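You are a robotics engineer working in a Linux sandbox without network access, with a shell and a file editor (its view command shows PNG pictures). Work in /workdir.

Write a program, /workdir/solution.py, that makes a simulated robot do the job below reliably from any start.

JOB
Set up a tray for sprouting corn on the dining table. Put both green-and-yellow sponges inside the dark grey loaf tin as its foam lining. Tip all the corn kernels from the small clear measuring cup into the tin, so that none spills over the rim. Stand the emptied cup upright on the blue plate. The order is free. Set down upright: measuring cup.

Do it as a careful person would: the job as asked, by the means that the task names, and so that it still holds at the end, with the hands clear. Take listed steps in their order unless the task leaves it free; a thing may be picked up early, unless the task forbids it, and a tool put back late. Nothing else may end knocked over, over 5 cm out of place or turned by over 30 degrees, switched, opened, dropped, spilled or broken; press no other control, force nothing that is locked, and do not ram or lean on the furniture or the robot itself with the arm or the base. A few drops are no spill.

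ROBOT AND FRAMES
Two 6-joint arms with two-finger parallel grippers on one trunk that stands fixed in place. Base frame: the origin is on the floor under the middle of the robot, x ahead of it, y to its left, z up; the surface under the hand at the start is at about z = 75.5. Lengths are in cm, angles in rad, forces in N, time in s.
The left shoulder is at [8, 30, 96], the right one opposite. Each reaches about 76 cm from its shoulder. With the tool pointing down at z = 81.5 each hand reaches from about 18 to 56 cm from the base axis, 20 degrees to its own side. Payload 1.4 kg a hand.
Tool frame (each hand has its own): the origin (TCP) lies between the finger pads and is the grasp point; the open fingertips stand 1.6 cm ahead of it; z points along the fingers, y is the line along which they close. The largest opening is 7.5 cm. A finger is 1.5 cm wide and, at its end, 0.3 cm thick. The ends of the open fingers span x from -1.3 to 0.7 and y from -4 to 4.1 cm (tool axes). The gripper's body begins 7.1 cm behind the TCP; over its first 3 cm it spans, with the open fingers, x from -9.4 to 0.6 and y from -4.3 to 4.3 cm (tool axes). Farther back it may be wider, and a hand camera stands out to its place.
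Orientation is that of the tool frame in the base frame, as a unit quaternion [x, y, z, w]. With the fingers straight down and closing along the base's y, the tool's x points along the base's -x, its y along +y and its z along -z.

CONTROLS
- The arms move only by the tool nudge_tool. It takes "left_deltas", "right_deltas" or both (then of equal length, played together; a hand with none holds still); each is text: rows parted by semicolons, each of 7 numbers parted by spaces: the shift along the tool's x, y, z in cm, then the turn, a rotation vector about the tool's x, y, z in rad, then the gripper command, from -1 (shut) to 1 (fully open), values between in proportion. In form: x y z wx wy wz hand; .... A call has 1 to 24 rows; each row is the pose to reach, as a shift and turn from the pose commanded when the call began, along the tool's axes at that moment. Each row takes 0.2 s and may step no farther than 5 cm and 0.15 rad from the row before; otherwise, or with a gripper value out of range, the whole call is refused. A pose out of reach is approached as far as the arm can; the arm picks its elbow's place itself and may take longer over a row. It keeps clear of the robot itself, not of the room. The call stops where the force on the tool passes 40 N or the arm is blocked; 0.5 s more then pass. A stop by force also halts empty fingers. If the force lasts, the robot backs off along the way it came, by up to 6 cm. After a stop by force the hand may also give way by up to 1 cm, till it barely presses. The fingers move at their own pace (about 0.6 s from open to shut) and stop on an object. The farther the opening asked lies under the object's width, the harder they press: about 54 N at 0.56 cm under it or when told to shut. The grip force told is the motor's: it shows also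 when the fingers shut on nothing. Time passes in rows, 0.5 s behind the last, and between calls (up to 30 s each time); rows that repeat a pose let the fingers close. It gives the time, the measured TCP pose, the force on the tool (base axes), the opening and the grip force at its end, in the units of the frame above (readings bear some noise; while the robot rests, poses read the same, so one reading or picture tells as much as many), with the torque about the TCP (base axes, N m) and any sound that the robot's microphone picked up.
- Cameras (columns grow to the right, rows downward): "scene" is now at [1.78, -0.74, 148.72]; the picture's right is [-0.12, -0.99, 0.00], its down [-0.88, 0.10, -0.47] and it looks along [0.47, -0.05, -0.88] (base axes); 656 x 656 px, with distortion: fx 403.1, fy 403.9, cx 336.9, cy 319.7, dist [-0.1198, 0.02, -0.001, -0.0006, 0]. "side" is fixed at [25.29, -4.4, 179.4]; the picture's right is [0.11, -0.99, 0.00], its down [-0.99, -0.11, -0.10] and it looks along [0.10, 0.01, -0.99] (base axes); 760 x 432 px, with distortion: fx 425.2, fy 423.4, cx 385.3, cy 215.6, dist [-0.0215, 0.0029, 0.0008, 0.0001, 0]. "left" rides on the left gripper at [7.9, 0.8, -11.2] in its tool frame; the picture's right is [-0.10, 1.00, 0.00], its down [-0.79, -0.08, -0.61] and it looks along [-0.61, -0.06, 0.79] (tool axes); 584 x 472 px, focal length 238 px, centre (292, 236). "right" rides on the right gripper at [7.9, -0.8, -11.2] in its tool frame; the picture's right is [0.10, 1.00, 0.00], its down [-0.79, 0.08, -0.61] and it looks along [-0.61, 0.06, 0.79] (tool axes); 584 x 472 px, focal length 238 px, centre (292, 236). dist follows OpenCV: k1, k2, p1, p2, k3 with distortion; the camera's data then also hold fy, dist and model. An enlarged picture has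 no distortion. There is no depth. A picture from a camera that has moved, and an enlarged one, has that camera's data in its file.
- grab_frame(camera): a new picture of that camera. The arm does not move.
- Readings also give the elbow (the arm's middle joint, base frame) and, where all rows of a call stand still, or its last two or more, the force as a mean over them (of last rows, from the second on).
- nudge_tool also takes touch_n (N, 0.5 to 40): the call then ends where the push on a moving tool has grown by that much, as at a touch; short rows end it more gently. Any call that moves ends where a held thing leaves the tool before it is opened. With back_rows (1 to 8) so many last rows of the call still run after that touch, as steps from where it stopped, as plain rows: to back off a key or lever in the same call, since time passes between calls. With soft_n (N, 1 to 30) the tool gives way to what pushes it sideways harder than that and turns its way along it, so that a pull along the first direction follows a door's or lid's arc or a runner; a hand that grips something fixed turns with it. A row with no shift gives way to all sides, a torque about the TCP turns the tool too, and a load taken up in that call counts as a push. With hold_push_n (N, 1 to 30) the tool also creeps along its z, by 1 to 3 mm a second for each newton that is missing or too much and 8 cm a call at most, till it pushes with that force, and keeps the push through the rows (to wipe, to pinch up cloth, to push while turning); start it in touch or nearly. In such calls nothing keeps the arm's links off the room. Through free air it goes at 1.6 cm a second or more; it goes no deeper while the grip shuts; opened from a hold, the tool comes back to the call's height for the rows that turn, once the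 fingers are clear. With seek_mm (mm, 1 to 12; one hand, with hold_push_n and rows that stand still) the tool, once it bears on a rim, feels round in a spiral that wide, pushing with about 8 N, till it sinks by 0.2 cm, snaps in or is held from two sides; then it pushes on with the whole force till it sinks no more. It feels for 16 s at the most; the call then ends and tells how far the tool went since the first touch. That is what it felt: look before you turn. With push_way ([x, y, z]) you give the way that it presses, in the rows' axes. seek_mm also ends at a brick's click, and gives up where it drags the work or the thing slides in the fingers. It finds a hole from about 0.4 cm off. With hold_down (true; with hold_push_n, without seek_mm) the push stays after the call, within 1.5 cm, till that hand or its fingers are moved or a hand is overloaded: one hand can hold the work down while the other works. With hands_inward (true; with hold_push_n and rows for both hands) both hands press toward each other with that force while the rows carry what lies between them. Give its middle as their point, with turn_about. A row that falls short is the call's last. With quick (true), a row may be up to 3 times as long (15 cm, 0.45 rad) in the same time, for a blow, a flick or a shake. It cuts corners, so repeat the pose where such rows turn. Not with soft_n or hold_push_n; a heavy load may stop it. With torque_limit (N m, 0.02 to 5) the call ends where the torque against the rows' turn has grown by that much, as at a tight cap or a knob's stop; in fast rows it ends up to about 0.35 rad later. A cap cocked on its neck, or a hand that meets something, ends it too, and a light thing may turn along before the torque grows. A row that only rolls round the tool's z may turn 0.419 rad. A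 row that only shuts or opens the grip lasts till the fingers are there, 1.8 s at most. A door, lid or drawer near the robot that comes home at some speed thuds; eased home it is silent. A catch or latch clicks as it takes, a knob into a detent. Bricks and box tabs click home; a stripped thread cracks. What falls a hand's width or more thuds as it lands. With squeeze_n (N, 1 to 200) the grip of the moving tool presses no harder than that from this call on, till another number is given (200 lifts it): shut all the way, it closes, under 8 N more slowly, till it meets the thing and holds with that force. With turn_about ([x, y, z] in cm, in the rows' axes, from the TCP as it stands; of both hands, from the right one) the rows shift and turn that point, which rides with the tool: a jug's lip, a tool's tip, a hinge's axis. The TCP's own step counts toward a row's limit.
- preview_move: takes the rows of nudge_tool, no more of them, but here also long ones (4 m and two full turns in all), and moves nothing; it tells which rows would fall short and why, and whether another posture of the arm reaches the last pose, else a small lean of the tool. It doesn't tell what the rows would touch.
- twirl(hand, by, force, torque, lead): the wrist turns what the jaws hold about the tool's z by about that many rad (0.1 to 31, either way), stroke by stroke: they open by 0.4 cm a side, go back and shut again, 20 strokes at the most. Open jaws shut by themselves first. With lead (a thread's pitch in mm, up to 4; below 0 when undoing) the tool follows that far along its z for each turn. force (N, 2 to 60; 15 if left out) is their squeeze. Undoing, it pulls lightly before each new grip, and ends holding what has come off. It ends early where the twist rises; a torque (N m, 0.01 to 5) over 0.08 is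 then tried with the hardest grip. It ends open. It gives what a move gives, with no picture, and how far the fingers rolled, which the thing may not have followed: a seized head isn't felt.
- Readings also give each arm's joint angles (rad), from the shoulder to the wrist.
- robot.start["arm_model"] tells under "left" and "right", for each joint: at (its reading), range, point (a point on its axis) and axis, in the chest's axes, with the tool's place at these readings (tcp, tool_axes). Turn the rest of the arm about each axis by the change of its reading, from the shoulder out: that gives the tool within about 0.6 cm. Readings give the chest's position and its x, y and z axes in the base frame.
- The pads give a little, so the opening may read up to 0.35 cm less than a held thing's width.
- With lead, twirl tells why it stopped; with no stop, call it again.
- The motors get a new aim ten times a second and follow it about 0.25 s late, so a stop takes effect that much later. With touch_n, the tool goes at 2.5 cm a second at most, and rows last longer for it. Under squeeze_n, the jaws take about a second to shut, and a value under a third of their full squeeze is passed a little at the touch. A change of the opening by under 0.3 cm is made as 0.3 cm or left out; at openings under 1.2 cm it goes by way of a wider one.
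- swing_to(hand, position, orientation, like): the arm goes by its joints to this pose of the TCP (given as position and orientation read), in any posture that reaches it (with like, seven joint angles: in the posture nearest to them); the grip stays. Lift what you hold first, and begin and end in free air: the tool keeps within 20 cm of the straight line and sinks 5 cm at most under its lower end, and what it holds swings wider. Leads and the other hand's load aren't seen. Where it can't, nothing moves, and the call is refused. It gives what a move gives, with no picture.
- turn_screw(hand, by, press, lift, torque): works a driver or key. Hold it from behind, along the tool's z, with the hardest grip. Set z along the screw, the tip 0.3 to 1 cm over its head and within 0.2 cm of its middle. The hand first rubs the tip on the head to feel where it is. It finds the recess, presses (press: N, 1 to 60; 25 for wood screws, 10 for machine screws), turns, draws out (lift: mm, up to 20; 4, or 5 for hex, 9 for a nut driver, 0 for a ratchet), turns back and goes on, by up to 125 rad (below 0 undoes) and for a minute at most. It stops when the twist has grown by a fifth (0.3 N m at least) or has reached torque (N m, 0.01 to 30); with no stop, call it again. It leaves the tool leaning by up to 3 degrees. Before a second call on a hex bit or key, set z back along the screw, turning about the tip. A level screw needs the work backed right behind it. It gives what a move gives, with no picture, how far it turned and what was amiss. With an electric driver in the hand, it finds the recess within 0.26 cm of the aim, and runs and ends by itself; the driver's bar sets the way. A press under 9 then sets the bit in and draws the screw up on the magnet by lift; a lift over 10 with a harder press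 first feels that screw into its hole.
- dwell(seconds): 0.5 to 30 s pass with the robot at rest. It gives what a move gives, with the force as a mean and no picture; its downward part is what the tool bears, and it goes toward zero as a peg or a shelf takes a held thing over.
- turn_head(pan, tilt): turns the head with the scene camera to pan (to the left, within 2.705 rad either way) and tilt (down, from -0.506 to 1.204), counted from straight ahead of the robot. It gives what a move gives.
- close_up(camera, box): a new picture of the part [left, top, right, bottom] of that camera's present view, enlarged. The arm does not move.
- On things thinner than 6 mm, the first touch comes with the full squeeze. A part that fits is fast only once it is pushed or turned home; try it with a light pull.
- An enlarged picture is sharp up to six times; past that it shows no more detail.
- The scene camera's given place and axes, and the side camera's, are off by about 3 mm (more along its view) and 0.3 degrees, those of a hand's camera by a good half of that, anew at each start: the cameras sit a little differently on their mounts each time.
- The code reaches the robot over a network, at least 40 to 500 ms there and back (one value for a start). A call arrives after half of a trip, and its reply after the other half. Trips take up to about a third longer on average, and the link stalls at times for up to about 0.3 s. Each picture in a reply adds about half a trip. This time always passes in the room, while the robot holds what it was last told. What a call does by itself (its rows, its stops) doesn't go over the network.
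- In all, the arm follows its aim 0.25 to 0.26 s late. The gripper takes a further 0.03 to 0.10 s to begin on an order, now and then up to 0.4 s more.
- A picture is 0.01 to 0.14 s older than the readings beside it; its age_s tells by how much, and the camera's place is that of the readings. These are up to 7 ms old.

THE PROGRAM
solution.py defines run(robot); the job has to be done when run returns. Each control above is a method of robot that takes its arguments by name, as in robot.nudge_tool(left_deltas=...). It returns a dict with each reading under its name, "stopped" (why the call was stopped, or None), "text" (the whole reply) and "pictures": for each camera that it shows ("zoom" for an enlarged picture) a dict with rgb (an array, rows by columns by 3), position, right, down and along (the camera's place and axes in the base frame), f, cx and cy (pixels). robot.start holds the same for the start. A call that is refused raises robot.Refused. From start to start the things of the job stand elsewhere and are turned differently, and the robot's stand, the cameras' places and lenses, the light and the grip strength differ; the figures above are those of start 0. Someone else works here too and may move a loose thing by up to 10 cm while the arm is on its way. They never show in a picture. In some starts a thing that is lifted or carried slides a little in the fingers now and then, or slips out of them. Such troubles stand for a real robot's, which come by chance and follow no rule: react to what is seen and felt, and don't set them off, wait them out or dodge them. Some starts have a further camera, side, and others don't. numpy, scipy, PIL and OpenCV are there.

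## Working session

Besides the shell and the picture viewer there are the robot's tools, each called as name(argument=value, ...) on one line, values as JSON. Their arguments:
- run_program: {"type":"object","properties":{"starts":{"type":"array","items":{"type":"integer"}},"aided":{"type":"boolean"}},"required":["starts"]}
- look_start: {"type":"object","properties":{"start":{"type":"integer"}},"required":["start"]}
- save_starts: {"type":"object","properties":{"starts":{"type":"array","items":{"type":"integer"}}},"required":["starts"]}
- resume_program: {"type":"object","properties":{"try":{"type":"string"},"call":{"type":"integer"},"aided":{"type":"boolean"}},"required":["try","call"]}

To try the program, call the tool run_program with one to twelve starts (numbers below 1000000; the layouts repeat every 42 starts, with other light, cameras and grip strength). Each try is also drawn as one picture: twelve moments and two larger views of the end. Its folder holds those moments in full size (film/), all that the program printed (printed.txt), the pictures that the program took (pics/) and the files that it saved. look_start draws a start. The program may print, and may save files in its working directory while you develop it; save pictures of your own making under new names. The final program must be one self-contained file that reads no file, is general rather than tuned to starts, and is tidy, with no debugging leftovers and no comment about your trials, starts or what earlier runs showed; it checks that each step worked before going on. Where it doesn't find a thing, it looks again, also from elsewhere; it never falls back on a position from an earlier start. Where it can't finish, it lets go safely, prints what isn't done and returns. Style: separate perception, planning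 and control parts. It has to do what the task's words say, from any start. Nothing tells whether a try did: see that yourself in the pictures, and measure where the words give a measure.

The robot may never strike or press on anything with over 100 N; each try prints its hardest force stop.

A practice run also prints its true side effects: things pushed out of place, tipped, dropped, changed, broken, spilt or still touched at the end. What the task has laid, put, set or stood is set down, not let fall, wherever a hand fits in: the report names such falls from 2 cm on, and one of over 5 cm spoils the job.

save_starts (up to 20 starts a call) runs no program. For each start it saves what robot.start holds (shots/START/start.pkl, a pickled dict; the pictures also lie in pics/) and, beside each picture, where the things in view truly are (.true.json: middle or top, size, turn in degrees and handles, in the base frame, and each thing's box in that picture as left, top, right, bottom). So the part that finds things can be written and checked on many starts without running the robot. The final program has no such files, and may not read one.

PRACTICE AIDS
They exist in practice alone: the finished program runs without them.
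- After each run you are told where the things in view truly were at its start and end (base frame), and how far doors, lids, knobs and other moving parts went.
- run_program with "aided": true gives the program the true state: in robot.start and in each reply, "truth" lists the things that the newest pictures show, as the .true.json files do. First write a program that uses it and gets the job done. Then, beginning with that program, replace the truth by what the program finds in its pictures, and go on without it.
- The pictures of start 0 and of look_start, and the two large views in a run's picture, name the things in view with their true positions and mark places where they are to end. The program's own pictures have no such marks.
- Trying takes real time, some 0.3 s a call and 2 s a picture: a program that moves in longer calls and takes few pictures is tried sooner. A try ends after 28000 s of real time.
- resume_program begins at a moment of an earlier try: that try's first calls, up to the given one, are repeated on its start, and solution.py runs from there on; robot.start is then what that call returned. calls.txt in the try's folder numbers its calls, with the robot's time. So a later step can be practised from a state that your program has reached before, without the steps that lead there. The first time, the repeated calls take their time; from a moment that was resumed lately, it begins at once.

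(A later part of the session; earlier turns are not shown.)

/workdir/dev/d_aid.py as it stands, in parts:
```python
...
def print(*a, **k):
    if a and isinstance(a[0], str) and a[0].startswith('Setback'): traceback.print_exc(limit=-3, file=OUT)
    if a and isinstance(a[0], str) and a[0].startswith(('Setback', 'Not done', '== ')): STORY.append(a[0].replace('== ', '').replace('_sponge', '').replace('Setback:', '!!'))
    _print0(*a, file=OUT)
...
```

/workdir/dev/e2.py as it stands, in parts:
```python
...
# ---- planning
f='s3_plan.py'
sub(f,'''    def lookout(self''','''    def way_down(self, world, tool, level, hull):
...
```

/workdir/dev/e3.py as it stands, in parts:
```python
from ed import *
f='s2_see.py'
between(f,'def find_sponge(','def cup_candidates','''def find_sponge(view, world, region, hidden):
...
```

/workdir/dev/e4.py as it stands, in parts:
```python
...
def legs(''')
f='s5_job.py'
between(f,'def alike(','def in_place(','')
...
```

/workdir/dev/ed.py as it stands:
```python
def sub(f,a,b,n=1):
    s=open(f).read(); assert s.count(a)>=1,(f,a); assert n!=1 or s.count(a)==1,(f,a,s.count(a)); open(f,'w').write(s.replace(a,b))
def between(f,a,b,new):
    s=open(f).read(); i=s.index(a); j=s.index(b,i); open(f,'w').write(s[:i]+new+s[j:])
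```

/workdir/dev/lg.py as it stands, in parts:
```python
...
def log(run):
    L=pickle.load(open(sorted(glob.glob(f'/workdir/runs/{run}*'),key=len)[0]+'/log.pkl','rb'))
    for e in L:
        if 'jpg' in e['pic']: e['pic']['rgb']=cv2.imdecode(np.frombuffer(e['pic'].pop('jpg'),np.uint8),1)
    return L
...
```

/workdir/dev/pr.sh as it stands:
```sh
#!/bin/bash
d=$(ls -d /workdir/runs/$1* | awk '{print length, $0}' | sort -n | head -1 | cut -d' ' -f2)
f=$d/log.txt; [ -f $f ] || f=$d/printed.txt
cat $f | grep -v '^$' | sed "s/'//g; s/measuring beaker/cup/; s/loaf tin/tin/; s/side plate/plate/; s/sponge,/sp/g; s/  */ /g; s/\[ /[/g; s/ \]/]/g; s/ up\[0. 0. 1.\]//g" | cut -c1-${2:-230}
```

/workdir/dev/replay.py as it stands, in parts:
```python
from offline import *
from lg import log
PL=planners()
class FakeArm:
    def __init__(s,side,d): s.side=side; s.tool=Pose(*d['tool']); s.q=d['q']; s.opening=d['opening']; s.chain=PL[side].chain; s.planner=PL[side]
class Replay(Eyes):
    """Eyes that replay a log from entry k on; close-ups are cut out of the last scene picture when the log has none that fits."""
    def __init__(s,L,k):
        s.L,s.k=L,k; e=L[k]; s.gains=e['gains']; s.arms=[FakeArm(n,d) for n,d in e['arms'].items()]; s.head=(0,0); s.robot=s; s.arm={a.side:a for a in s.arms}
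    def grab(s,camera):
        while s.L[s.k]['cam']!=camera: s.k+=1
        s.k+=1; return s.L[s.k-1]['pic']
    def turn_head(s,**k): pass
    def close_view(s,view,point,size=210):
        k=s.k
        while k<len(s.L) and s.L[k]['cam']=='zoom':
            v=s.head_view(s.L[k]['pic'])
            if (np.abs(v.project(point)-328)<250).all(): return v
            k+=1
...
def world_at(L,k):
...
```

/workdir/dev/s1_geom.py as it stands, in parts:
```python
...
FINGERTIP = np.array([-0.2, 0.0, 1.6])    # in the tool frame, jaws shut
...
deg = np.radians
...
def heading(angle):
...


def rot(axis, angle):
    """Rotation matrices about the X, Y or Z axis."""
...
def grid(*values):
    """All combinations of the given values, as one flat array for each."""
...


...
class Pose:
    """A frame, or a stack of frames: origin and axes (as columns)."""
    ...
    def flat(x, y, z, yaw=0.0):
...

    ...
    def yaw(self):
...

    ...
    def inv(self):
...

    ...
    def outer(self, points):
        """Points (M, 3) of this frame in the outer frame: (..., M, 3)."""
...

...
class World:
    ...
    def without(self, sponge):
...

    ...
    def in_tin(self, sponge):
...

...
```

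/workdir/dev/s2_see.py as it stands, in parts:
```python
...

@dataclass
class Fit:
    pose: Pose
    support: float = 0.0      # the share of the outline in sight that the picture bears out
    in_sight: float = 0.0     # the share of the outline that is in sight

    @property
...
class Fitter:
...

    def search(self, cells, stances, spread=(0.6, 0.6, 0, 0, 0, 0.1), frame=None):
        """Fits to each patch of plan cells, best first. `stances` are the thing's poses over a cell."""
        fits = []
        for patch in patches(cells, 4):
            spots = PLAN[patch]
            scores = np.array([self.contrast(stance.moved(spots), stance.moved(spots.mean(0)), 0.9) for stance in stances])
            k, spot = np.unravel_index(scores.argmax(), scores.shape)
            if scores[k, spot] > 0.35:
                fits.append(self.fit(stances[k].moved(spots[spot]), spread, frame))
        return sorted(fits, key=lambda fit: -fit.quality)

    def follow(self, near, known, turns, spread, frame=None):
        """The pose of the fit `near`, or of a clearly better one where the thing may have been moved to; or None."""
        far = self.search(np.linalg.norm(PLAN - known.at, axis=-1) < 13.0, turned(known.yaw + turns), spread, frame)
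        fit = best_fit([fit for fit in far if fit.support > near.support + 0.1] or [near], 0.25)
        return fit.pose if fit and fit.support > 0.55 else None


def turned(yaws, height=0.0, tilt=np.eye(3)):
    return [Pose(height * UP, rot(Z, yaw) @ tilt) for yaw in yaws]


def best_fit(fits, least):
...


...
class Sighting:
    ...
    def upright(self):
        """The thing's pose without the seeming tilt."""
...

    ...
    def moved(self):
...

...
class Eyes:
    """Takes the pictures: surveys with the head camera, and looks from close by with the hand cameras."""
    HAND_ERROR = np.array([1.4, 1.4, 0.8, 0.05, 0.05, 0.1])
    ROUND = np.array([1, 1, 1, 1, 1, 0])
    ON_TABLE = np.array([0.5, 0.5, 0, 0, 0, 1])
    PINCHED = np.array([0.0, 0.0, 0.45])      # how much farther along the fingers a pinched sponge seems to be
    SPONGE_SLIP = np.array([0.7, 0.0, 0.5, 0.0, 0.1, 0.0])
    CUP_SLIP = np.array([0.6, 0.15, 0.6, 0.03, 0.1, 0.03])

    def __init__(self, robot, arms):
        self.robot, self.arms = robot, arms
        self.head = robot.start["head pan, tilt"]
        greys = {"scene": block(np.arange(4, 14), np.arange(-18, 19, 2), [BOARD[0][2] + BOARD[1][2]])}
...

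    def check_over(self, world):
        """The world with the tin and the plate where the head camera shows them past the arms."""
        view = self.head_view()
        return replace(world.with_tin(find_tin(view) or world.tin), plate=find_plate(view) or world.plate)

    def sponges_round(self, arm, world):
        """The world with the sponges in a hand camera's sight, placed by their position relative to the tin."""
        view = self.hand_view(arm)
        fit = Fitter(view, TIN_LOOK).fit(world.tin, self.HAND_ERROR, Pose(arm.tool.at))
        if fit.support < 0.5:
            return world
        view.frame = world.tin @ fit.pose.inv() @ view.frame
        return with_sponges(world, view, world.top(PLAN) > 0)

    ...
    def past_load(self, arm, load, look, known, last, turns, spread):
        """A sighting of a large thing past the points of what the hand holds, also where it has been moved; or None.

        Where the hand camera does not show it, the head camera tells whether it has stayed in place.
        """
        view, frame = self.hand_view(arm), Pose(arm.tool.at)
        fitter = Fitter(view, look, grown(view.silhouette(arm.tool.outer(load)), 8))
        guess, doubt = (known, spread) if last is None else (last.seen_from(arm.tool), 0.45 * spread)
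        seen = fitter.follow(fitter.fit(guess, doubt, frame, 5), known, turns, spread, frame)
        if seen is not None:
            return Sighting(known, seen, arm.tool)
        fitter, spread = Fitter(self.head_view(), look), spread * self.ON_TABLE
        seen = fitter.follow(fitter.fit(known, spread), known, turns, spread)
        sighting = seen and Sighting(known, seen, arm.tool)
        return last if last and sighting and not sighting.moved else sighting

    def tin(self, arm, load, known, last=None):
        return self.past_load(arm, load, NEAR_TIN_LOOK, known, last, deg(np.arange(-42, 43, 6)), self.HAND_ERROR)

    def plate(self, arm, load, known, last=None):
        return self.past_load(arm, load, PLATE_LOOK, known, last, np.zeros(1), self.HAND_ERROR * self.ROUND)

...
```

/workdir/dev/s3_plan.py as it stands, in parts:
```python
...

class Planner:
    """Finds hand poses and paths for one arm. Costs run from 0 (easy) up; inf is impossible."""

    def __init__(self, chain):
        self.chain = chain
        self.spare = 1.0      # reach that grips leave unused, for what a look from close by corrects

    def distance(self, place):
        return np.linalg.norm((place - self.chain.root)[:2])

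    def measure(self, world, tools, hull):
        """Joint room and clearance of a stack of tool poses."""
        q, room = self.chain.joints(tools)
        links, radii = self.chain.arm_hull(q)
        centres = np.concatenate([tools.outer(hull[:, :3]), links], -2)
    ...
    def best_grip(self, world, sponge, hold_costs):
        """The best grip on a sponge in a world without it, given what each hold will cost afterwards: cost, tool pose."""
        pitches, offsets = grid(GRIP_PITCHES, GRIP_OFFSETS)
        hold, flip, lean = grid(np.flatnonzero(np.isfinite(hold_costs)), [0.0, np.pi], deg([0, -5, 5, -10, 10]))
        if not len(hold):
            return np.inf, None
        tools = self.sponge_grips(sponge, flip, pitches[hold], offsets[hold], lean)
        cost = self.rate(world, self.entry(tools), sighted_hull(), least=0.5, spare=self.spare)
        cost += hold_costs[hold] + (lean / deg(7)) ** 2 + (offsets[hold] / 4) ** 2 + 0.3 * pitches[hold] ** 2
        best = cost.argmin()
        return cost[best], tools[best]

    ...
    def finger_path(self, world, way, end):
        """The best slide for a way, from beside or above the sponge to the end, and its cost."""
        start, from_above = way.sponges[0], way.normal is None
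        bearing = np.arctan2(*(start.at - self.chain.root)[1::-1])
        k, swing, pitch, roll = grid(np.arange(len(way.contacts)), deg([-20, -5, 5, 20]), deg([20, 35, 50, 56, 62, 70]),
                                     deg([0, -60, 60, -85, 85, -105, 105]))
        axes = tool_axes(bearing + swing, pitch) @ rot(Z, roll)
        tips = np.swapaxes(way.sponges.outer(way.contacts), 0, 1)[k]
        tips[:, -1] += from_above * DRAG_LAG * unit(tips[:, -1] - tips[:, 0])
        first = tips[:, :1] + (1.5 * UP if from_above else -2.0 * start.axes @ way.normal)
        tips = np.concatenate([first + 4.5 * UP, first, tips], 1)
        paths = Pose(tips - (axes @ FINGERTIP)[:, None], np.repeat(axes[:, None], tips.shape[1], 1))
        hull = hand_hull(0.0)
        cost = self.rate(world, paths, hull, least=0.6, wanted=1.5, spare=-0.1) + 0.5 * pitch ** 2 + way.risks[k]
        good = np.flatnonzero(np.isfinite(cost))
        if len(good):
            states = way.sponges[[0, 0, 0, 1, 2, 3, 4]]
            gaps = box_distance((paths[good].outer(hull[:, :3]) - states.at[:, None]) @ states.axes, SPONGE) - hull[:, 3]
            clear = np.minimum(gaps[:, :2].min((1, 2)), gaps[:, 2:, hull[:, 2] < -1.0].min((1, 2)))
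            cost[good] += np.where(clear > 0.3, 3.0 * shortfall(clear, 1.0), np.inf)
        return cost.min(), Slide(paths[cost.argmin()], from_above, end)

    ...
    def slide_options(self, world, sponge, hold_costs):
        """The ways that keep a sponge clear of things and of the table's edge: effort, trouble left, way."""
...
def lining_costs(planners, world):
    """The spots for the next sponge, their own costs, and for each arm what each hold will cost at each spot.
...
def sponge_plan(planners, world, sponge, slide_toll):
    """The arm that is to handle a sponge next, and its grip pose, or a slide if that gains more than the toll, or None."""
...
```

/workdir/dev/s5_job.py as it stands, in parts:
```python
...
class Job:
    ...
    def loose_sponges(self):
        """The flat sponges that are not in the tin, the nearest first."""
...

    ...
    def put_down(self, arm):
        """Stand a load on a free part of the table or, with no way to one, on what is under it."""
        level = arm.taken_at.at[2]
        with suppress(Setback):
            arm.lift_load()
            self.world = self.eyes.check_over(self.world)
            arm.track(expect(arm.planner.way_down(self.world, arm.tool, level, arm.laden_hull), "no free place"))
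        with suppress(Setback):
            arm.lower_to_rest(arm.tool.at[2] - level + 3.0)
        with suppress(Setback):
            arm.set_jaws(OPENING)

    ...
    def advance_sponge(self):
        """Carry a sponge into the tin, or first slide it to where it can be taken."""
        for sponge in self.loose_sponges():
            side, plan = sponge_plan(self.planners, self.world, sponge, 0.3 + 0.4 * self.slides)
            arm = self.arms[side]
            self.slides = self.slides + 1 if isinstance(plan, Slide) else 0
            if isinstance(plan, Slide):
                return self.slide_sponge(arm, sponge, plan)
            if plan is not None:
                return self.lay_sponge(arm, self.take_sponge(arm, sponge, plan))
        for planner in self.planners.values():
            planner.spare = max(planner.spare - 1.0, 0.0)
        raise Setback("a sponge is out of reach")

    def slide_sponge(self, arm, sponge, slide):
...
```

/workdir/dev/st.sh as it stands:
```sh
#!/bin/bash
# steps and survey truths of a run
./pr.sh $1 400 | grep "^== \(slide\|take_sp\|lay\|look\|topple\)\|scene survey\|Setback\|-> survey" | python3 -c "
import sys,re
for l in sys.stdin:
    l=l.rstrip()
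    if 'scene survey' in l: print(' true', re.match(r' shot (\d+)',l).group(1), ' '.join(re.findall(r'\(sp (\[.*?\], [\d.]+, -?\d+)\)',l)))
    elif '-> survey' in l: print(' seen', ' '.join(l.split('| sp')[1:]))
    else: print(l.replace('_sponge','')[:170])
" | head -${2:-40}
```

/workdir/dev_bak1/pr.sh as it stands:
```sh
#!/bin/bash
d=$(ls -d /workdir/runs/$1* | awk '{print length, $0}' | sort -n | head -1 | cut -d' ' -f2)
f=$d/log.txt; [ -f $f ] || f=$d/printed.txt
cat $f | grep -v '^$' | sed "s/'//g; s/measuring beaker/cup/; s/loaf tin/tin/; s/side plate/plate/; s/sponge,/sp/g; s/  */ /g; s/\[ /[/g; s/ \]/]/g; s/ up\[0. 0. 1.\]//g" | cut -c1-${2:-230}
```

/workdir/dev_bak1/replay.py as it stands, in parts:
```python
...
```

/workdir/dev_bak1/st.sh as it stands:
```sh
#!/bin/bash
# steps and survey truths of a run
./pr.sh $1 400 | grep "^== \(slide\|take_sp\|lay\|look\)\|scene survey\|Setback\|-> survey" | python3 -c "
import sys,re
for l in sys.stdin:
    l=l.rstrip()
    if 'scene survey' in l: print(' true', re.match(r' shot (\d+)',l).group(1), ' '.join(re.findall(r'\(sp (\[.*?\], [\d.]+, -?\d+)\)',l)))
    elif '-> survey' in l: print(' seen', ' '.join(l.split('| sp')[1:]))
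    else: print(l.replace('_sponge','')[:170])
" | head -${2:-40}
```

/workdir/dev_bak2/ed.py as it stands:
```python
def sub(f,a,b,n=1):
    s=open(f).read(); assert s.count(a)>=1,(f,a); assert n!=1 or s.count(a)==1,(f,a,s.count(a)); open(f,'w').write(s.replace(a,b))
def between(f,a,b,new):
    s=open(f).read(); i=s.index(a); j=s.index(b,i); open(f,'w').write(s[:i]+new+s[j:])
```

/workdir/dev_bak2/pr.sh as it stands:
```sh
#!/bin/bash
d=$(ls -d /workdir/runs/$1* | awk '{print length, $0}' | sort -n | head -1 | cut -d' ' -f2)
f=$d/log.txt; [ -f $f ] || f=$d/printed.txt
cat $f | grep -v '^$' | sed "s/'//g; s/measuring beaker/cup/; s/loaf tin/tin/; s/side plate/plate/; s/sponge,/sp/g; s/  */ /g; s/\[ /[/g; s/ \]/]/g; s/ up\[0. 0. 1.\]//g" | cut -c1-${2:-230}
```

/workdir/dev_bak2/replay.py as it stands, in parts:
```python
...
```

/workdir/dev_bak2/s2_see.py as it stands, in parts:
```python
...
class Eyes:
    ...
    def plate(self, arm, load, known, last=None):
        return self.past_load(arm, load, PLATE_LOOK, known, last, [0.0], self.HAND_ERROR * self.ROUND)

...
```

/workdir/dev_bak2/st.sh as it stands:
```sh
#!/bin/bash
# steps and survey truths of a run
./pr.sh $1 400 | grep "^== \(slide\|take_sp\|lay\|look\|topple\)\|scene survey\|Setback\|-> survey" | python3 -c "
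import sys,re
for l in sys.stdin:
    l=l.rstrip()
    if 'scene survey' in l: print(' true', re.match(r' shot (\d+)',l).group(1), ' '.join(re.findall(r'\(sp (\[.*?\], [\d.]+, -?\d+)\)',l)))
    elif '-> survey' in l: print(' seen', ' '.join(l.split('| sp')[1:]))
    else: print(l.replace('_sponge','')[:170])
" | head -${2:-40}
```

```bash
cd /workdir/dev; ./pr.sh 030_start86 190 | awk '/SABplate/{p=1} p' | grep -v "^ shot\|File\|raise\|run_path" | sed 's/upright.*shift/shift/' | cut -c1-175 | awk '/== take_cup/{s=1} /== stand_cup/{s=0} !s' | head -60; ./st.sh 030_start131 40 | sed -n '1,3p;22,27p'
```

```text
== SABplate
== stand_cup ([-0.3 0. 5.3] yaw180 up[0.88 0. -0.47])
 -> held_cup (0.3s) [4.54 -0. 2.75] yaw180 up[-0.88 0. -0.47]
 t256.3 left n12 at[33.25 16.02 89.89] off[0.06 -0.12 -0.41] [0.1 0.6 0.4] F[1.5 0.2 -1.9] w4.8 gf13.0 room0.23
 fits [(1.0, 0.31)]
 -> plate (0.1s) seen [35.81 8. 75.59] yaw-1 up[0.02 0.02 1.] shift [2.73 -8.06 -0.01] moved True
 t257.6 left n2 at[33.23 16.06 90.12] off[-0.02 0.04 -0.18] [0.4 0.3 0.] F[-0.9 1.9 -1.6] w4.8 gf13.2 room0.24
 -> held_cup (0.4s) [4.54 -0. 2.75] yaw180 up[-0.88 0. -0.47]
 t260.7 left n9 at[36.03 8.26 90.1] off[0.18 0.05 -0.2] [0.4 -0. 0.6] F[0.9 -2.8 -0.5] w4.8 gf13.5 room0.32
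 fits [(1.0, 0.44)]
 -> plate (0.1s) seen [36.2 7.86 75.43] yaw-1 up[-0. 0.03 1.] shift [0.01 0.04 -0.08] moved False
 t263.0 left n7 at[35.87 8.05 85.79] off[0.19 -0.15 0.27] [-0.3 -0.3 0.1] F[-1.2 -1.1 3.] w4.8 gf13.2 room0.35
 t264.3 left n3 at[35.71 8.24 85.11] off[0.03 -0.16 0.06] [-0.1 0. -0.4] F[-2. 0.6 1.9] w4.8 gf13.0 room0.34
 fits [(1.0, 0.56)]
 -> plate (0.1s) seen [36.02 8.5 75.5] yaw-1 up[-0. 0.05 1.] shift [-0.15 0.68 0.02] moved False
 t266.2 left n5 at[35.73 8.83 82.93] off[0.06 -0.22 0.27] [0.1 -0.3 -0.] F[0. -1.8 1.4] w4.8 gf13.2 room0.35
 fits [(1.0, 0.66)]
 SAB blind [35.79 8.75 75.53] yaw-1 up[-0.01 0.06 1.]
 fits [(0.48, 0.53)]
 head follow None 0.0 0.0
 -> plate (0.2s) None
Traceback (most recent call last):
Setback: the plate is out of sight.
== let_go ()
== put_down ()
 t268.7 left n6 at[35.58 8.94 92.62] off[-0.15 0.11 -0.76] [0.8 0.8 -0.2] F[2.5 -2.9 -3.3] w4.8 gf13.2 room0.34
 t269.9 left n3 at[35.75 8.84 93.17] off[0.02 0.01 -0.21] [-0.4 0.6 -0.3] F[0.1 1.3 0.2] w4.8 gf13.0 room0.30
 fits [(0.77, 0.88), (0.68, 0.94), (0.58, 0.62), (0.45, 1.0)]
 t273.4 left n12 at[37.05 23.82 84.58] off[0.08 -0.47 -0.01] [-0.3 0.2 -0.6] F[-1.4 -1.7 3.1] w4.8 gf13.0 room0.27
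 t274.7 left n3 at[37.12 23.94 83.85] off[0.15 -0.35 0.06] [-0.3 0. -0.5] F[-0.6 -0.5 2.2] w4.8 gf13.2 room0.27
 t275.9 left n3 at[37.07 24.02 83.08] off[0.1 -0.27 0.09] [-0.3 0. -0.5] F[0.9 -1. 1.9] w4.8 gf13.2 room0.27
 t277.2 left n3 at[37.1 23.99 82.25] off[0.13 -0.3 0.06] [-0.2 0.1 -0.5] F[0.1 -1. 2.6] w4.8 gf13.4 room0.27
 t278.4 left n3 at[37.12 23.99 81.5] off[0.15 -0.3 0.11] [-0.3 0.1 -0.6] F[-1.4 0.7 3.2] w4.8 gf13.0 room0.27
 t279.7 left n3 at[37.24 24.12 81.04] off[0.27 -0.17 0.45] [0.1 -0.6 -0.2] F[-1.5 0.3 4.4] w4.8 gf12.8 room0.27
 t280.9 left n3 at[37.53 24.39 80.91] off[0.56 0.1 1.12] [0.9 -2.4 0.9] F[-3.6 2.5 6.7] w4.77 gf12.2 room0.27
 t282.2 left n3 at[37.85 24.64 80.74] off[0.88 0.35 1.75] [1.5 -4.1 2.] F[-3.3 0.4 8.3] w4.77 gf12.1 room0.27
 t283.6 left n4 at[37.53 24.37 80.92] off[0.56 0.08 0.48] [0.7 -2.2 1.] F[1.4 0.3 -2.] w4.77 gf12.1 room0.27
 t284.7 left n1 at[37.11 24.35 80.45] off[0.14 0.06 0.01] [0.4 -0.6 0.3] F[1. -0.3 -2.] w7.47 gf0.1 room0.27
 t286.3 left n5 at[37.03 24.42 86.54] off[-0.08 0.07 -0.41] [0.2 0.7 -0.3] F[0.3 0.6 -3.] w7.47 gf0.0 room0.25
 t290.8 left n19 at[27.81 44.72 132.91] off[0.35 0.04 -0.18] [-0.4 -0.1 -0.2] F[1.8 -1.9 -1.4] w7.47 gf0.0 room0.64
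 -> survey (0.8s) tin [49.54 37.51 75.5] yaw90 | plate [36.41 10.35 75.5] yaw-1 | cup [38.12 25.37 75.5] yaw-1 corn True | sp [49.94 42.5 77.7] yaw1 up[0.06 -0.05 1.] | sp [49
== stand_cup ([-0.3 0. 5.3] yaw180 up[0.88 0. -0.47])
 -> held_cup (0.3s) [4.54 -0. 2.75] yaw180 up[-0.88 0. -0.47]
 t340.3 left n13 at[36.34 10.45 90.12] off[0.21 0.22 -0.18] [0.7 0.2 0.7] F[1.3 -3. -1.2] w4.92 gf14.1 room0.27
 fits [(1.0, 0.41)]
 -> plate (0.1s) seen [36.34 8.19 75.45] yaw-1 up[0. 0.05 1.] shift [-0.02 -1.35 -0.15] moved False
 t342.6 left n7 at[36.09 8.82 85.7] off[0.19 0.16 0.27] [0.6 -0.3 0.3] F[0.4 1.7 1.9] w4.92 gf13.8 room0.31
 t344.0 left n3 at[36.05 8.79 85.17] off[0.13 0.07 0.2] [0.1 -0.3 -0.2] F[0.1 0.8 1.2] w4.92 gf14.3 room0.31
 fits [(1.0, 0.54)]
 SAB blind [36.02 8.52 75.43] yaw-1 up[0. 0.06 1.]
 fits [(0.0, 0.0)]
 head follow None 0.0 0.0
 -> plate (0.2s) None
Traceback (most recent call last):
Setback: the plate is out of sight.
== let_go ()
 true 3 [58.4, -7.2, 77.1], 78.7, 120 [77.5, -29.1, 77.1], 78.7, 175
 seen  [58.87 -7.01 77.1] yaw120   [78.27 -29.03 77.1] yaw-4
== slide ([58.87 -7.01 77.1] yaw120, Slide above=False from [54.57 -3.74 78.2] to [54.51 -9.53 78.2] end [60.22 -10.21 77.1] yaw155)
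 true 57 [52.6, -24.0, 78.1], 79.8, 90 [77.5, -29.1, 77.1], 78.7, 175
 seen  [53.44 -24.1 77.73] yaw89 up[-0.12 0.04 0.99]   [78.27 -29.03 77.1] yaw-4
 raise Setback("a sponge is out of reach")
<run_path>.Setback: a sponge is out of reach
Setback: a sponge is out of reach.
 true 61 [52.6, -24.0, 78.1], 79.8, 90 [77.5, -29.1, 77.1], 78.7, 175
```

```bash
cd /workdir/dev; ./pr.sh 030_start86 190 | grep -v "^ shot\|File\|raise\|run_path" | awk '/== put_down/{n++} n==4' | cut -c1-175 | head -16; ./pr.sh 030_start129 200 | grep -B14 -m1 "Setback: a sponge is not held" | grep -v "File\|raise" | cut -c1-200; ./pr.sh 030_start131 200 | awk '/SABtin/{p=1} p' | grep -v "^ shot\|File\|raise\|run_path" | head -14 | cut -c1-175
```

```text
== put_down ()
 t346.2 left n5 at[35.92 8.88 91.49] off[-0.13 0.09 -0.83] [0.9 0.9 0.] F[0.9 1.4 -3.7] w4.92 gf13.7 room0.31
 t347.3 left n2 at[36.08 8.7 91.89] off[0.03 -0.09 -0.43] [0.3 0.7 0.2] F[1. -3.6 0.4] w4.92 gf14.0 room0.28
 fits [(0.78, 0.84), (0.76, 0.78), (0.54, 0.86), (0.44, 1.0)]
 t352.2 left n16 at[43.8 33.72 86.32] off[1.1 0.61 2.57] [3.4 -4.2 1.9] F[-0.7 -0.7 8.8] w4.62 gf13.2 room0.29
 t353.4 left n3 at[43.95 33.98 86.19] off[1.25 0.87 3.24] [4.5 -5.1 2.6] F[-1. -0.8 11.7] w4.62 gf13.2 room0.29
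 t354.7 left n3 at[44.14 34.21 85.84] off[1.44 1.1 3.69] [5.6 -5.9 3.2] F[-3.3 0.2 12.5] w4.62 gf12.5 room0.29
 t355.9 left n3 at[43.99 34.03 85.87] off[1.29 0.92 2.6] [4.8 -5.2 2.7] F[-0.7 -0.5 5.6] w4.59 gf10.8 room0.29
 t357.0 left n1 at[43.07 33.13 83.76] off[0.37 0.02 0.49] [0.6 -1.1 0.2] F[0.1 0.6 1.2] w7.47 gf0.1 room0.29
 t358.8 left n5 at[42.91 33.03 89.66] off[-0.16 -0.1 -0.6] [0.1 0.6 -0.3] F[-0.6 0.9 -4.6] w7.47 gf0.0 room0.27
 t363.3 left n19 at[27.82 44.68 132.94] off[0.36 -0. -0.15] [-0.3 -0. 0.] F[-0.1 0.6 -6.2] w7.47 gf0.1 room0.64
 -> survey (1.8s) tin [49.5 37.42 75.5] yaw90 | plate [36.41 10.34 75.5] yaw-1 | cup None corn True | sp [49.9 42.41 77.7] yaw1 up[0.06 -0.05 1.] | sp [49.86 32.93 77.78] yaw1
Not done: the cup was not found.
 fits [(0.42, 0.71), (0.51, 0.77)]
 -> sponge (0.2s) None
 t179.5 left n1 at[65.49 11.24 78.79] off[-0.44 -0.41 1.78] [-1.9 -0.3 -0.2] F[-5.9 1.4 4.] w4.89 gf2.9 room0.35
 t181.6 left n7 at[64.76 11.38 87.31] off[-0.73 0.14 -1.48] [0.2 1.9 0.] F[0.4 0.5 -2.] w4.86 gf2.9 room0.16
 shot 59 left held_sponge [(sp [59.6, -12.9, 78.0], 79.7, -49), (tin, [62.9, -10.0, 79.0], 0, -139.0), (sp [65.4, 9.8, 84.9], 88.0, 116), (cup, [52.1, -26.0, 79.3], 0, 178.0), (plate, [33.9, -18.4, 76
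 fits [(0.17, 0.25), (0.18, 0.24)]
 -> held_sponge (0.1s) None
Traceback (most recent call last):
<run_path>.Setback: a sponge is not held as it should be
== SABtin
== lay_sponge ([0.47 0. 1.23] yaw180 up[-0.3 -0. -0.96])
 t115.6 right n29 at[50.79 -23.25 95.67] off[0.02 -0.01 -0.59] [0.4 0.9 -0.4] F[6.2 -0.4 1.3] w4.98 gf4.5 room0.37
 t117.2 right n5 at[48.76 -20.77 89.4] off[0.25 -0.1 0.59] [0.3 -0.6 -0.3] F[-9.1 -1.8 -1.] w4.98 gf4.6 room0.33
 fits [(1.0, 0.2), (0.97, 0.19)]
 -> held_sponge (0.1s) [0.56 0. 1.03] yaw180 up[-0.3 0. -0.95]
 fits [(0.44, 0.4)]
 fits [(0.41, 0.63)]
 head follow None 0.40789473684210525 0.6333333333333333
 -> tin (0.6s) None
Traceback (most recent call last):
Setback: the tin is out of sight.
```

```bash
cd /workdir/dev; ./st.sh 029_start89 30 | sed -n '7,20p'; cat > t37.py <<'E'
from replay import *
L=log('030_start131'); w=world_at(L,57)
print(w.tin.at,[s.at for s in w.sponges])
sp=[s for s in w.sponges if not w.in_tin(s)][0]; rest=w.without(sp); p=PL['right']
_,own,costs=lining_costs(PL,rest); hc=(own[:,None]+costs['right']).min(0)
opts=sorted(p.slide_options(rest,sp,hc),key=lambda o:o[0]+o[1]); print(len(opts),hc.min())
n=0
for ef,tr,way in opts:
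    c,s=p.finger_path(rest,way,way.sponges[-1])
    if np.isfinite(c): print('%.1f %.1f %.1f'%(ef,tr,c),way.normal is None,way.sponges.at[-1]-sp.at,np.degrees(way.sponges.yaw[-1]-sp.yaw).round()); n+=1
    if n>12: break
E
python3 t37.py
```

```text
== lay ([0.5 -0. 1.07] yaw0 up[-0.61 0. -0.79])
 true 26 [52.9, -24.0, 78.0], 79.7, 90 [77.5, -29.1, 77.1], 78.7, 175
 seen  [53.12 -24.41 77.67] yaw90 up[-0.09 0.02 1.]   [77.44 -29.33 77.1] yaw-4
== slide ([77.44 -29.33 77.1] yaw-4, Slide above=True from [75.33 -29.55 79.58] to [69.25 -38.48 79.58] end [71.81 -37.6 77.1] yaw-4)
 true 33 [52.9, -24.0, 78.0], 79.7, 90 [72.1, -35.9, 77.1], 78.7, -3
 seen  [53.11 -24.4 77.68] yaw90 up[-0.09 0.03 1.]   [71.99 -36.09 77.1] yaw-2
== slide ([71.99 -36.09 77.1] yaw-2, Slide above=True from [71.14 -35.29 80.04] to [67.62 -38.55 80.04] end [69.06 -38.81 77.1] yaw-2)
 true 40 [52.9, -24.0, 78.0], 79.7, 90 [69.6, -37.2, 77.1], 78.7, -3
 seen  [69.53 -37.38 77.1] yaw-2   [53.11 -24.39 77.68] yaw90 up[-0.09 0.03 1.]
== slide ([69.53 -37.38 77.1] yaw-2, Slide above=True from [68.78 -34.97 79.95] to [68.6 -39.77 79.95] end [69.38 -41.37 77.1] yaw-2)
 true 47 [52.9, -24.0, 78.0], 79.7, 90 [69.9, -40.1, 77.1], 78.7, -1
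 seen  [69.84 -40.32 77.1] yaw-0   [53.09 -24.38 77.7] yaw89 up[-0.09 0.04 1.]
== take ([69.84 -40.32 77.1] yaw-0, [66.84 -40.3 78.31] yaw180 up[0.64 -0. -0.77])
== lay ([-1.31 0. 3.02] yaw180 up[-0.63 -0. -0.77])
[ 57.83 -23.87  75.5 ] [array([ 53.5 , -24.14,  77.69]), array([ 78.27, -29.03,  77.1 ])]
76 2.054740248401257
```

```bash
cd /workdir/dev; cat > t38.py <<'E'
from replay import *
L=log('030_start131'); w=world_at(L,57)
p=PL['right']; r0=Planner.rate
for dx in (0,1.0):
  sp=[s for s in w.sponges if not w.in_tin(s)][0]; rest=w.without(sp); sp=sp.moved(np.array([dx,0,0]))
  _,own,costs=lining_costs(PL,rest); hc=(own[:,None]+costs['right']).min(0)
  opts=sorted(p.slide_options(rest,sp,hc),key=lambda o:o[0]+o[1])
  for spare_,least_ in ((-0.1,0.6),(-0.1,0.2),(-0.8,0.6),(-1.5,0.6),(-2.2,0.6)):
    def rate(self,world,paths,hull,least=0.3,wanted=1.2,spare=0.0):
        if spare==-0.1: spare,least=spare_,least_
        return r0(self,world,paths,hull,least,wanted,spare)
    Planner.rate=rate; o=[]
    for ef,tr,way in opts:
        c,s=p.finger_path(rest,way,way.sponges[-1])
        if np.isfinite(c): o.append((round(ef+tr+c/2,1),round(c,1),way.normal is None,(way.sponges.at[-1]-sp.at)[:2].round(),int(np.degrees(way.sponges.yaw[-1]-sp.yaw)),int(np.degrees(np.arccos(-s.tools.axes[0,2,2]))),s.tools.outer(FINGERTIP[None])[2,0,:2].round(1)))
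    print(dx,spare_,least_,len(o),sorted(o,key=lambda x:x[0])[:2])
E
python3 t38.py | sed 's/np.float64//g; s/array//g'
```

```text
0 -0.1 0.6 0 []
0 -0.1 0.2 9 [((8.2), (6.9), True, ([-4., -6.]), 0, 62, ([ 78.3, -29. ])), ((9.3), (8.3), True, ([-3., -9.]), 0, 62, ([ 78.3, -29. ]))]
0 -0.8 0.6 5 [((7.0), (6.1), True, ([-6., -8.]), 0, 62, ([ 79.1, -29.1])), ((7.8), (6.1), True, ([-4., -6.]), 0, 62, ([ 79.1, -29.1]))]
0 -1.5 0.6 11 [((6.1), (4.4), True, ([-6., -8.]), 0, 56, ([ 78.3, -28.4])), ((6.9), (4.2), True, ([-4., -6.]), 0, 56, ([ 78.3, -28.4]))]
0 -2.2 0.6 14 [((5.7), (3.6), True, ([-6., -8.]), 0, 56, ([ 78.3, -28.4])), ((6.5), (3.5), True, ([-4., -6.]), 0, 56, ([ 78.3, -28.4]))]
1.0 -0.1 0.6 1 [((13.7), (4.9), True, ([-4., -2.]), 0, 62, ([ 78.4, -29.6]))]
1.0 -0.1 0.2 7 [((7.9), (5.6), True, ([-5., -5.]), 0, 62, ([ 78.5, -29. ])), ((8.6), (7.3), True, ([-6., -8.]), 0, 62, ([ 78.5, -29. ]))]
1.0 -0.8 0.6 11 [((7.3), (4.4), True, ([-5., -5.]), 0, 62, ([ 79.3, -29. ])), ((7.9), (6.0), True, ([-6., -8.]), 0, 62, ([ 79.3, -29. ]))]
1.0 -1.5 0.6 17 [((6.4), (3.8), True, ([-8., -7.]), 0, 56, ([ 80.9, -28.5])), ((6.7), (3.2), True, ([-5., -5.]), 0, 62, ([ 80.1, -28.5]))]
1.0 -2.2 0.6 21 [((6.0), (2.9), True, ([-8., -7.]), 0, 56, ([ 80.9, -28.5])), ((6.3), (2.4), True, ([-5., -5.]), 0, 62, ([ 80.1, -28.5]))]
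```

```bash
cd /workdir/dev; cat > e5.py <<'E'
from ed import *
f='s3_plan.py'
sub(f,'''class Planner:
    """Finds hand poses and paths for one arm. Costs run from 0 (easy) up; inf is impossible."""

    def __init__(self, chain):
        self.chain = chain
        self.spare = 1.0      # reach that grips leave unused, for what a look from close by corrects
''','''@dataclass
class Planner:
    """Finds hand poses and paths for one arm. Costs run from 0 (easy) up; inf is impossible."""
    chain: Chain
    spare: float = 1.0        # reach that a grip on a sponge leaves unused, for what a look from close by corrects
''')
sub(f,"spare=-0.1)","spare=min(self.spare - 1.1, -0.1))")
sub(f,"least=0.5, spare=self.spare)","least=0.5, spare=max(self.spare, 0.0))")
sub(f,"        cost = self.rate(world, paths, hull, least=0.6, wanted=1.5, spare=min(self.spare - 1.1, -0.1)) + 0.5 * pitch ** 2 + way.risks[k]\n",
"        cost = self.rate(world, paths, hull, least=0.6, wanted=1.5, spare=min(self.spare - 1.1, -0.1))\n        cost += 0.5 * pitch ** 2 + way.risks[k]\n")
f='s5_job.py'
between(f,'        for sponge in self.loose_sponges():\n            side, plan','            arm = self.arms[side]\n            self.slides','''        for relief, sponge in itertools.product((0.0, 0.7, 1.4, 2.1), self.loose_sponges()):
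            planners = {side: replace(p, spare=p.spare - relief) for side, p in self.planners.items()}
            side, plan = sponge_plan(planners, self.world, sponge, 0.3 + 0.4 * self.slides)
''')
sub(f,'''            self.slides = self.slides + 1 if isinstance(plan, Slide) else 0
            if isinstance(plan, Slide):
                return self.slide_sponge(arm, sponge, plan)
            if plan is not None:
''','''            if isinstance(plan, Slide):
                self.slides += 1
                return self.slide_sponge(arm, sponge, plan)
            if plan is not None:
                self.slides = 0
''')
sub(f,'''        for planner in self.planners.values():
            planner.spare = max(planner.spare - 1.0, 0.0)
''','')
sub(f,'''            self.world = self.eyes.check_over(self.world)
''','')
f='s2_see.py'
between(f,'    def check_over(','    def sponges_round(','')
sub(f,"return last if last and sighting and not sighting.moved else sighting","return sighting if sighting and (sighting.moved or last is None) else last")
E
python3 e5.py; cat > t39.py <<'E'
from replay import *
import glob,os,sys
tag=sys.argv[1]; rng=np.random.default_rng(1)
runs=[os.path.basename(os.path.dirname(p)) for p in sorted(glob.glob('/workdir/runs/02[89]*/log.pkl'))]
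class NoHead(Replay):
    def head_view(s,p=None): raise KeyError
res=[]
for run in runs:
    L=log(run)
    for k,e in enumerate(L):
        if e['tag']!=tag or e['cam']=='scene' or rng.random()<0.4: continue
        a=e['args']; known=Pose(*a[2]); out=[]
        for trial in range(3):
            R=NoHead(L,k); arm=R.arm[e['cam']]
            kn=known if trial==0 else Pose(known.at+heading(rng.uniform(0,7))*rng.uniform(5,10),rot(Z,rng.uniform(-.4,.4))@known.axes)
            try: s=getattr(R,tag)(arm,a[1],kn)
            except KeyError: s=None
            if trial==0:
                s0=s
                if s is None: print(run,k,'base none'); break
                continue
            good=s is not None and np.linalg.norm((s.upright.at-s0.upright.at)[:2])<2.5
            st='ok' if good else 'none' if s is None else 'wrong-moved' if s.moved else 'WRONG-STAY'
            res.append((st,len(a[1])>100,len(a)>3 and a[3] is not None))
            if st[0]=='W': print(run,k,st,(kn.inv()@known).at)
import collections; print(sorted(collections.Counter(res).items()))
E
python3 t39.py tin > /tmp/o1 & python3 t39.py plate > /tmp/o2; wait; cat /tmp/o1 /tmp/o2
```

```text
029_start101 17 WRONG-STAY [8.37 1.96 0.  ]
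029_start101 59 WRONG-STAY [-5.03 -4.84  0.  ]
029_start108 51 WRONG-STAY [-3.12  6.04  0.  ]
029_start108 55 WRONG-STAY [-6.12 -1.98  0.  ]
029_start109 20 WRONG-STAY [-7.    4.18  0.  ]
029_start109 22 WRONG-STAY [-6.95 -2.    0.  ]
029_start109 24 WRONG-STAY [-8.16  2.92  0.  ]
029_start109 61 WRONG-STAY [-5.91 -0.51  0.  ]
029_start110 15 WRONG-STAY [0.79 8.32 0.  ]
029_start110 17 WRONG-STAY [-5.12  2.24  0.  ]
029_start110 17 WRONG-STAY [-7.89 -1.31  0.  ]
029_start118 51 WRONG-STAY [ 4.94 -4.52  0.  ]
029_start118 53 WRONG-STAY [-3.72 -4.14  0.  ]
029_start120 36 WRONG-STAY [-7.92 -2.28  0.  ]
029_start124 66 WRONG-STAY [ 2.33 -7.77  0.  ]
029_start87 17 WRONG-STAY [-5.69 -2.88  0.  ]
029_start87 19 WRONG-STAY [-5.02  3.27  0.  ]
029_start89 57 WRONG-STAY [-4.35  2.66  0.  ]
029_start89 70 WRONG-STAY [5.11 0.39 0.  ]
029_start94 17 WRONG-STAY [-1.21 -8.38  0.  ]
029_start94 17 WRONG-STAY [-6.17  6.08  0.  ]
029_start94 59 WRONG-STAY [-9.94 -0.64  0.  ]
[(('WRONG-STAY', False, False), 2), (('WRONG-STAY', True, False), 5), (('WRONG-STAY', True, True), 15), (('none', False, False), 5), (('none', True, False), 1), (('none', True, True), 20), (('ok', False, False), 16), (('ok', True, False), 21), (('ok', True, True), 42), (('wrong-moved', False, False), 1), (('wrong-moved', True, False), 3), (('wrong-moved', True, True), 9)]
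028_start49 55 WRONG-STAY [-5.72 -0.07  0.  ]
029_start102 70 WRONG-STAY [-5.73 -7.06  0.  ]
029_start110 83 WRONG-STAY [-5.35  2.29  0.  ]
029_start87 65 WRONG-STAY [4.99 2.03 0.  ]
029_start87 65 WRONG-STAY [-0.39 -5.65  0.  ]
[(('WRONG-STAY', False, False), 3), (('WRONG-STAY', False, True), 2), (('ok', False, False), 11), (('ok', False, True), 30)]
```

```bash
cd /workdir/dev; ./pr.sh 027_start49 400 | grep -o "(tin, [^)]*)" | uniq | head -4; cat > e6.py <<'E'
from ed import *
f='s2_see.py'
between(f,'    def follow(','def turned(','''    def follow(self, near, known, turns, spread, frame=None):
        """The pose of the fit `near` or, if that is poor, of a clearly better one where the thing was moved to; or None."""
        x, y, turn = grid(np.arange(-9, 10, 4.5), np.arange(-9, 10, 4.5), turns)
        guesses = Pose.flat(known.at[0] + x, known.at[1] + y, known.at[2], known.yaw + turn)[np.hypot(x, y) < 11.0]
        far = [self.fit(guesses[k], spread, frame) for k in range(len(guesses))] if near.support < 0.75 else []
        fit = best_fit([fit for fit in far if fit.support > max(near.support + 0.1, 0.65)] or [near], 0.25)
        return fit.pose if fit and fit.support > 0.6 else None


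''')
sub(f,"deg(np.arange(-42, 43, 6))","[-0.25, 0.0, 0.25]")
sub(f,"np.zeros(1), self.HAND_ERROR","[0.0], self.HAND_ERROR")
sub(f,"ON_TABLE = np.array([0.5, 0.5, 0, 0, 0, 1])","ON_TABLE = np.array([1, 1, 0, 0, 0, 1])")
sub(f,"def search(self, cells, stances, spread=(0.6, 0.6, 0, 0, 0, 0.1), frame=None):","def search(self, cells, stances):")
sub(f,"self.fit(stances[k].moved(spots[spot]), spread, frame))","self.fit(stances[k].moved(spots[spot]), [0.6, 0.6, 0, 0, 0, 0.1]))")
E
python3 e6.py; sed -i "s/rng.uniform(-.4,.4)/rng.uniform(-.3,.3)/; s/if st\[0\]=='W': print(run,k,st,/if st!='ok': print(run,k,st,NF[0],/" t39.py; sed -i "s/^res=\[\]/res=[]; NF=[0]; f0=Fitter.follow\ndef ff(self,near,*a):\n    NF[0]=(round(float(near.support),2),round(near.in_sight,2)); return f0(self,near,*a)\nFitter.follow=ff/" t39.py;  (time python3 t39.py tin) > /tmp/o1 2>&1 & python3 t39.py plate > /tmp/o2; wait; cat /tmp/o1 /tmp/o2
```

```text
(tin, [44.0, 37.0, 79.0], 0, -90.0)
(tin, [37.1, 37.0, 79.0], 0, -90.0)
(tin, [37.8, 37.0, 79.0], 0, -87.0)
028_start49 41 wrong-moved (0.79, 0.63) [ 4.8  -4.21  0.  ]
029_start102 16 wrong-moved (0.52, 0.4) [ 4.82 -6.79  0.  ]
029_start102 18 none (0.44, 0.94) [-3.85  7.73  0.  ]
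029_start102 18 none (0.47, 0.54) [ 5.82 -3.59  0.  ]
029_start109 20 wrong-moved (0.69, 0.4) [-6.88  4.37  0.  ]
029_start109 22 WRONG-STAY (0.78, 0.4) [-7.   -1.82  0.  ]
029_start109 24 WRONG-STAY (0.79, 0.4) [-8.21  2.75  0.  ]
029_start109 59 wrong-moved (0.78, 0.33) [7.27 5.08 0.  ]
029_start109 61 wrong-moved (0.74, 0.39) [-5.89 -0.72  0.  ]
029_start109 61 wrong-moved (0.74, 0.35) [4.88 3.13 0.  ]
029_start109 71 wrong-moved (0.39, 0.67) [-3.6 -7.8  0. ]
029_start110 17 WRONG-STAY (0.81, 0.41) [-5.06  2.38  0.  ]
029_start118 51 WRONG-STAY (0.76, 0.32) [ 5.27 -4.14  0.  ]
029_start118 53 wrong-moved (0.62, 0.4) [-8.48 -4.57  0.  ]
029_start118 53 WRONG-STAY (0.81, 0.35) [-3.75 -4.11  0.  ]
029_start120 36 WRONG-STAY (0.68, 0.4) [-7.88 -2.41  0.  ]
029_start124 13 wrong-moved (0.48, 0.59) [-6.02  3.23  0.  ]
029_start124 82 wrong-moved (0.45, 0.6) [-3.78  9.15  0.  ]
029_start87 13 wrong-moved (0.46, 0.35) [ 0.24 -7.56  0.  ]
029_start87 17 WRONG-STAY (0.67, 0.31) [-5.74 -2.79  0.  ]
029_start87 17 wrong-moved (0.63, 0.35) [ 7.34 -5.21  0.  ]
029_start87 19 wrong-moved (0.53, 0.35) [-4.74  3.65  0.  ]
029_start89 57 WRONG-STAY (0.77, 0.32) [-4.16  2.95  0.  ]
029_start89 61 wrong-moved (0.66, 0.34) [7.65 4.52 0.  ]
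029_start89 70 WRONG-STAY (0.79, 0.47) [5.13 0.05 0.  ]
029_start89 71 wrong-moved (0.73, 0.43) [-4.67  4.93  0.  ]
029_start94 59 WRONG-STAY (0.63, 0.43) [-9.96  0.27  0.  ]
029_start94 59 wrong-moved (0.36, 0.51) [-0.49  9.66  0.  ]
[(('WRONG-STAY', False, False), 2), (('WRONG-STAY', True, False), 3), (('WRONG-STAY', True, True), 5), (('none', True, True), 2), (('ok', False, False), 18), (('ok', True, False), 24), (('ok', True, True), 70), (('wrong-moved', False, False), 4), (('wrong-moved', True, False), 3), (('wrong-moved', True, True), 9)]

real	8m41.868s
user	8m0.954s
sys	0m37.546s
028_start49 55 WRONG-STAY (0.97, 0.45) [-5.69 -0.58  0.  ]
028_start49 55 WRONG-STAY (0.77, 0.38) [ 2.88 -6.51  0.  ]
028_start49 56 WRONG-STAY (0.79, 0.42) [5.98 2.91 0.  ]
029_start101 74 none (0.12, 0.61) [-3.06 -6.31  0.  ]
029_start87 65 WRONG-STAY (0.86, 0.44) [4.99 2.02 0.  ]
029_start87 65 WRONG-STAY (0.89, 0.55) [-0.39 -5.65  0.  ]
029_start89 73 WRONG-STAY (0.82, 0.55) [-4.24 -7.56  0.  ]
029_start89 73 WRONG-STAY (0.81, 0.46) [ 5.09 -3.47  0.  ]
[(('WRONG-STAY', False, False), 6), (('WRONG-STAY', False, True), 1), (('none', False, False), 1), (('ok', False, False), 7), (('ok', False, True), 31)]
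```

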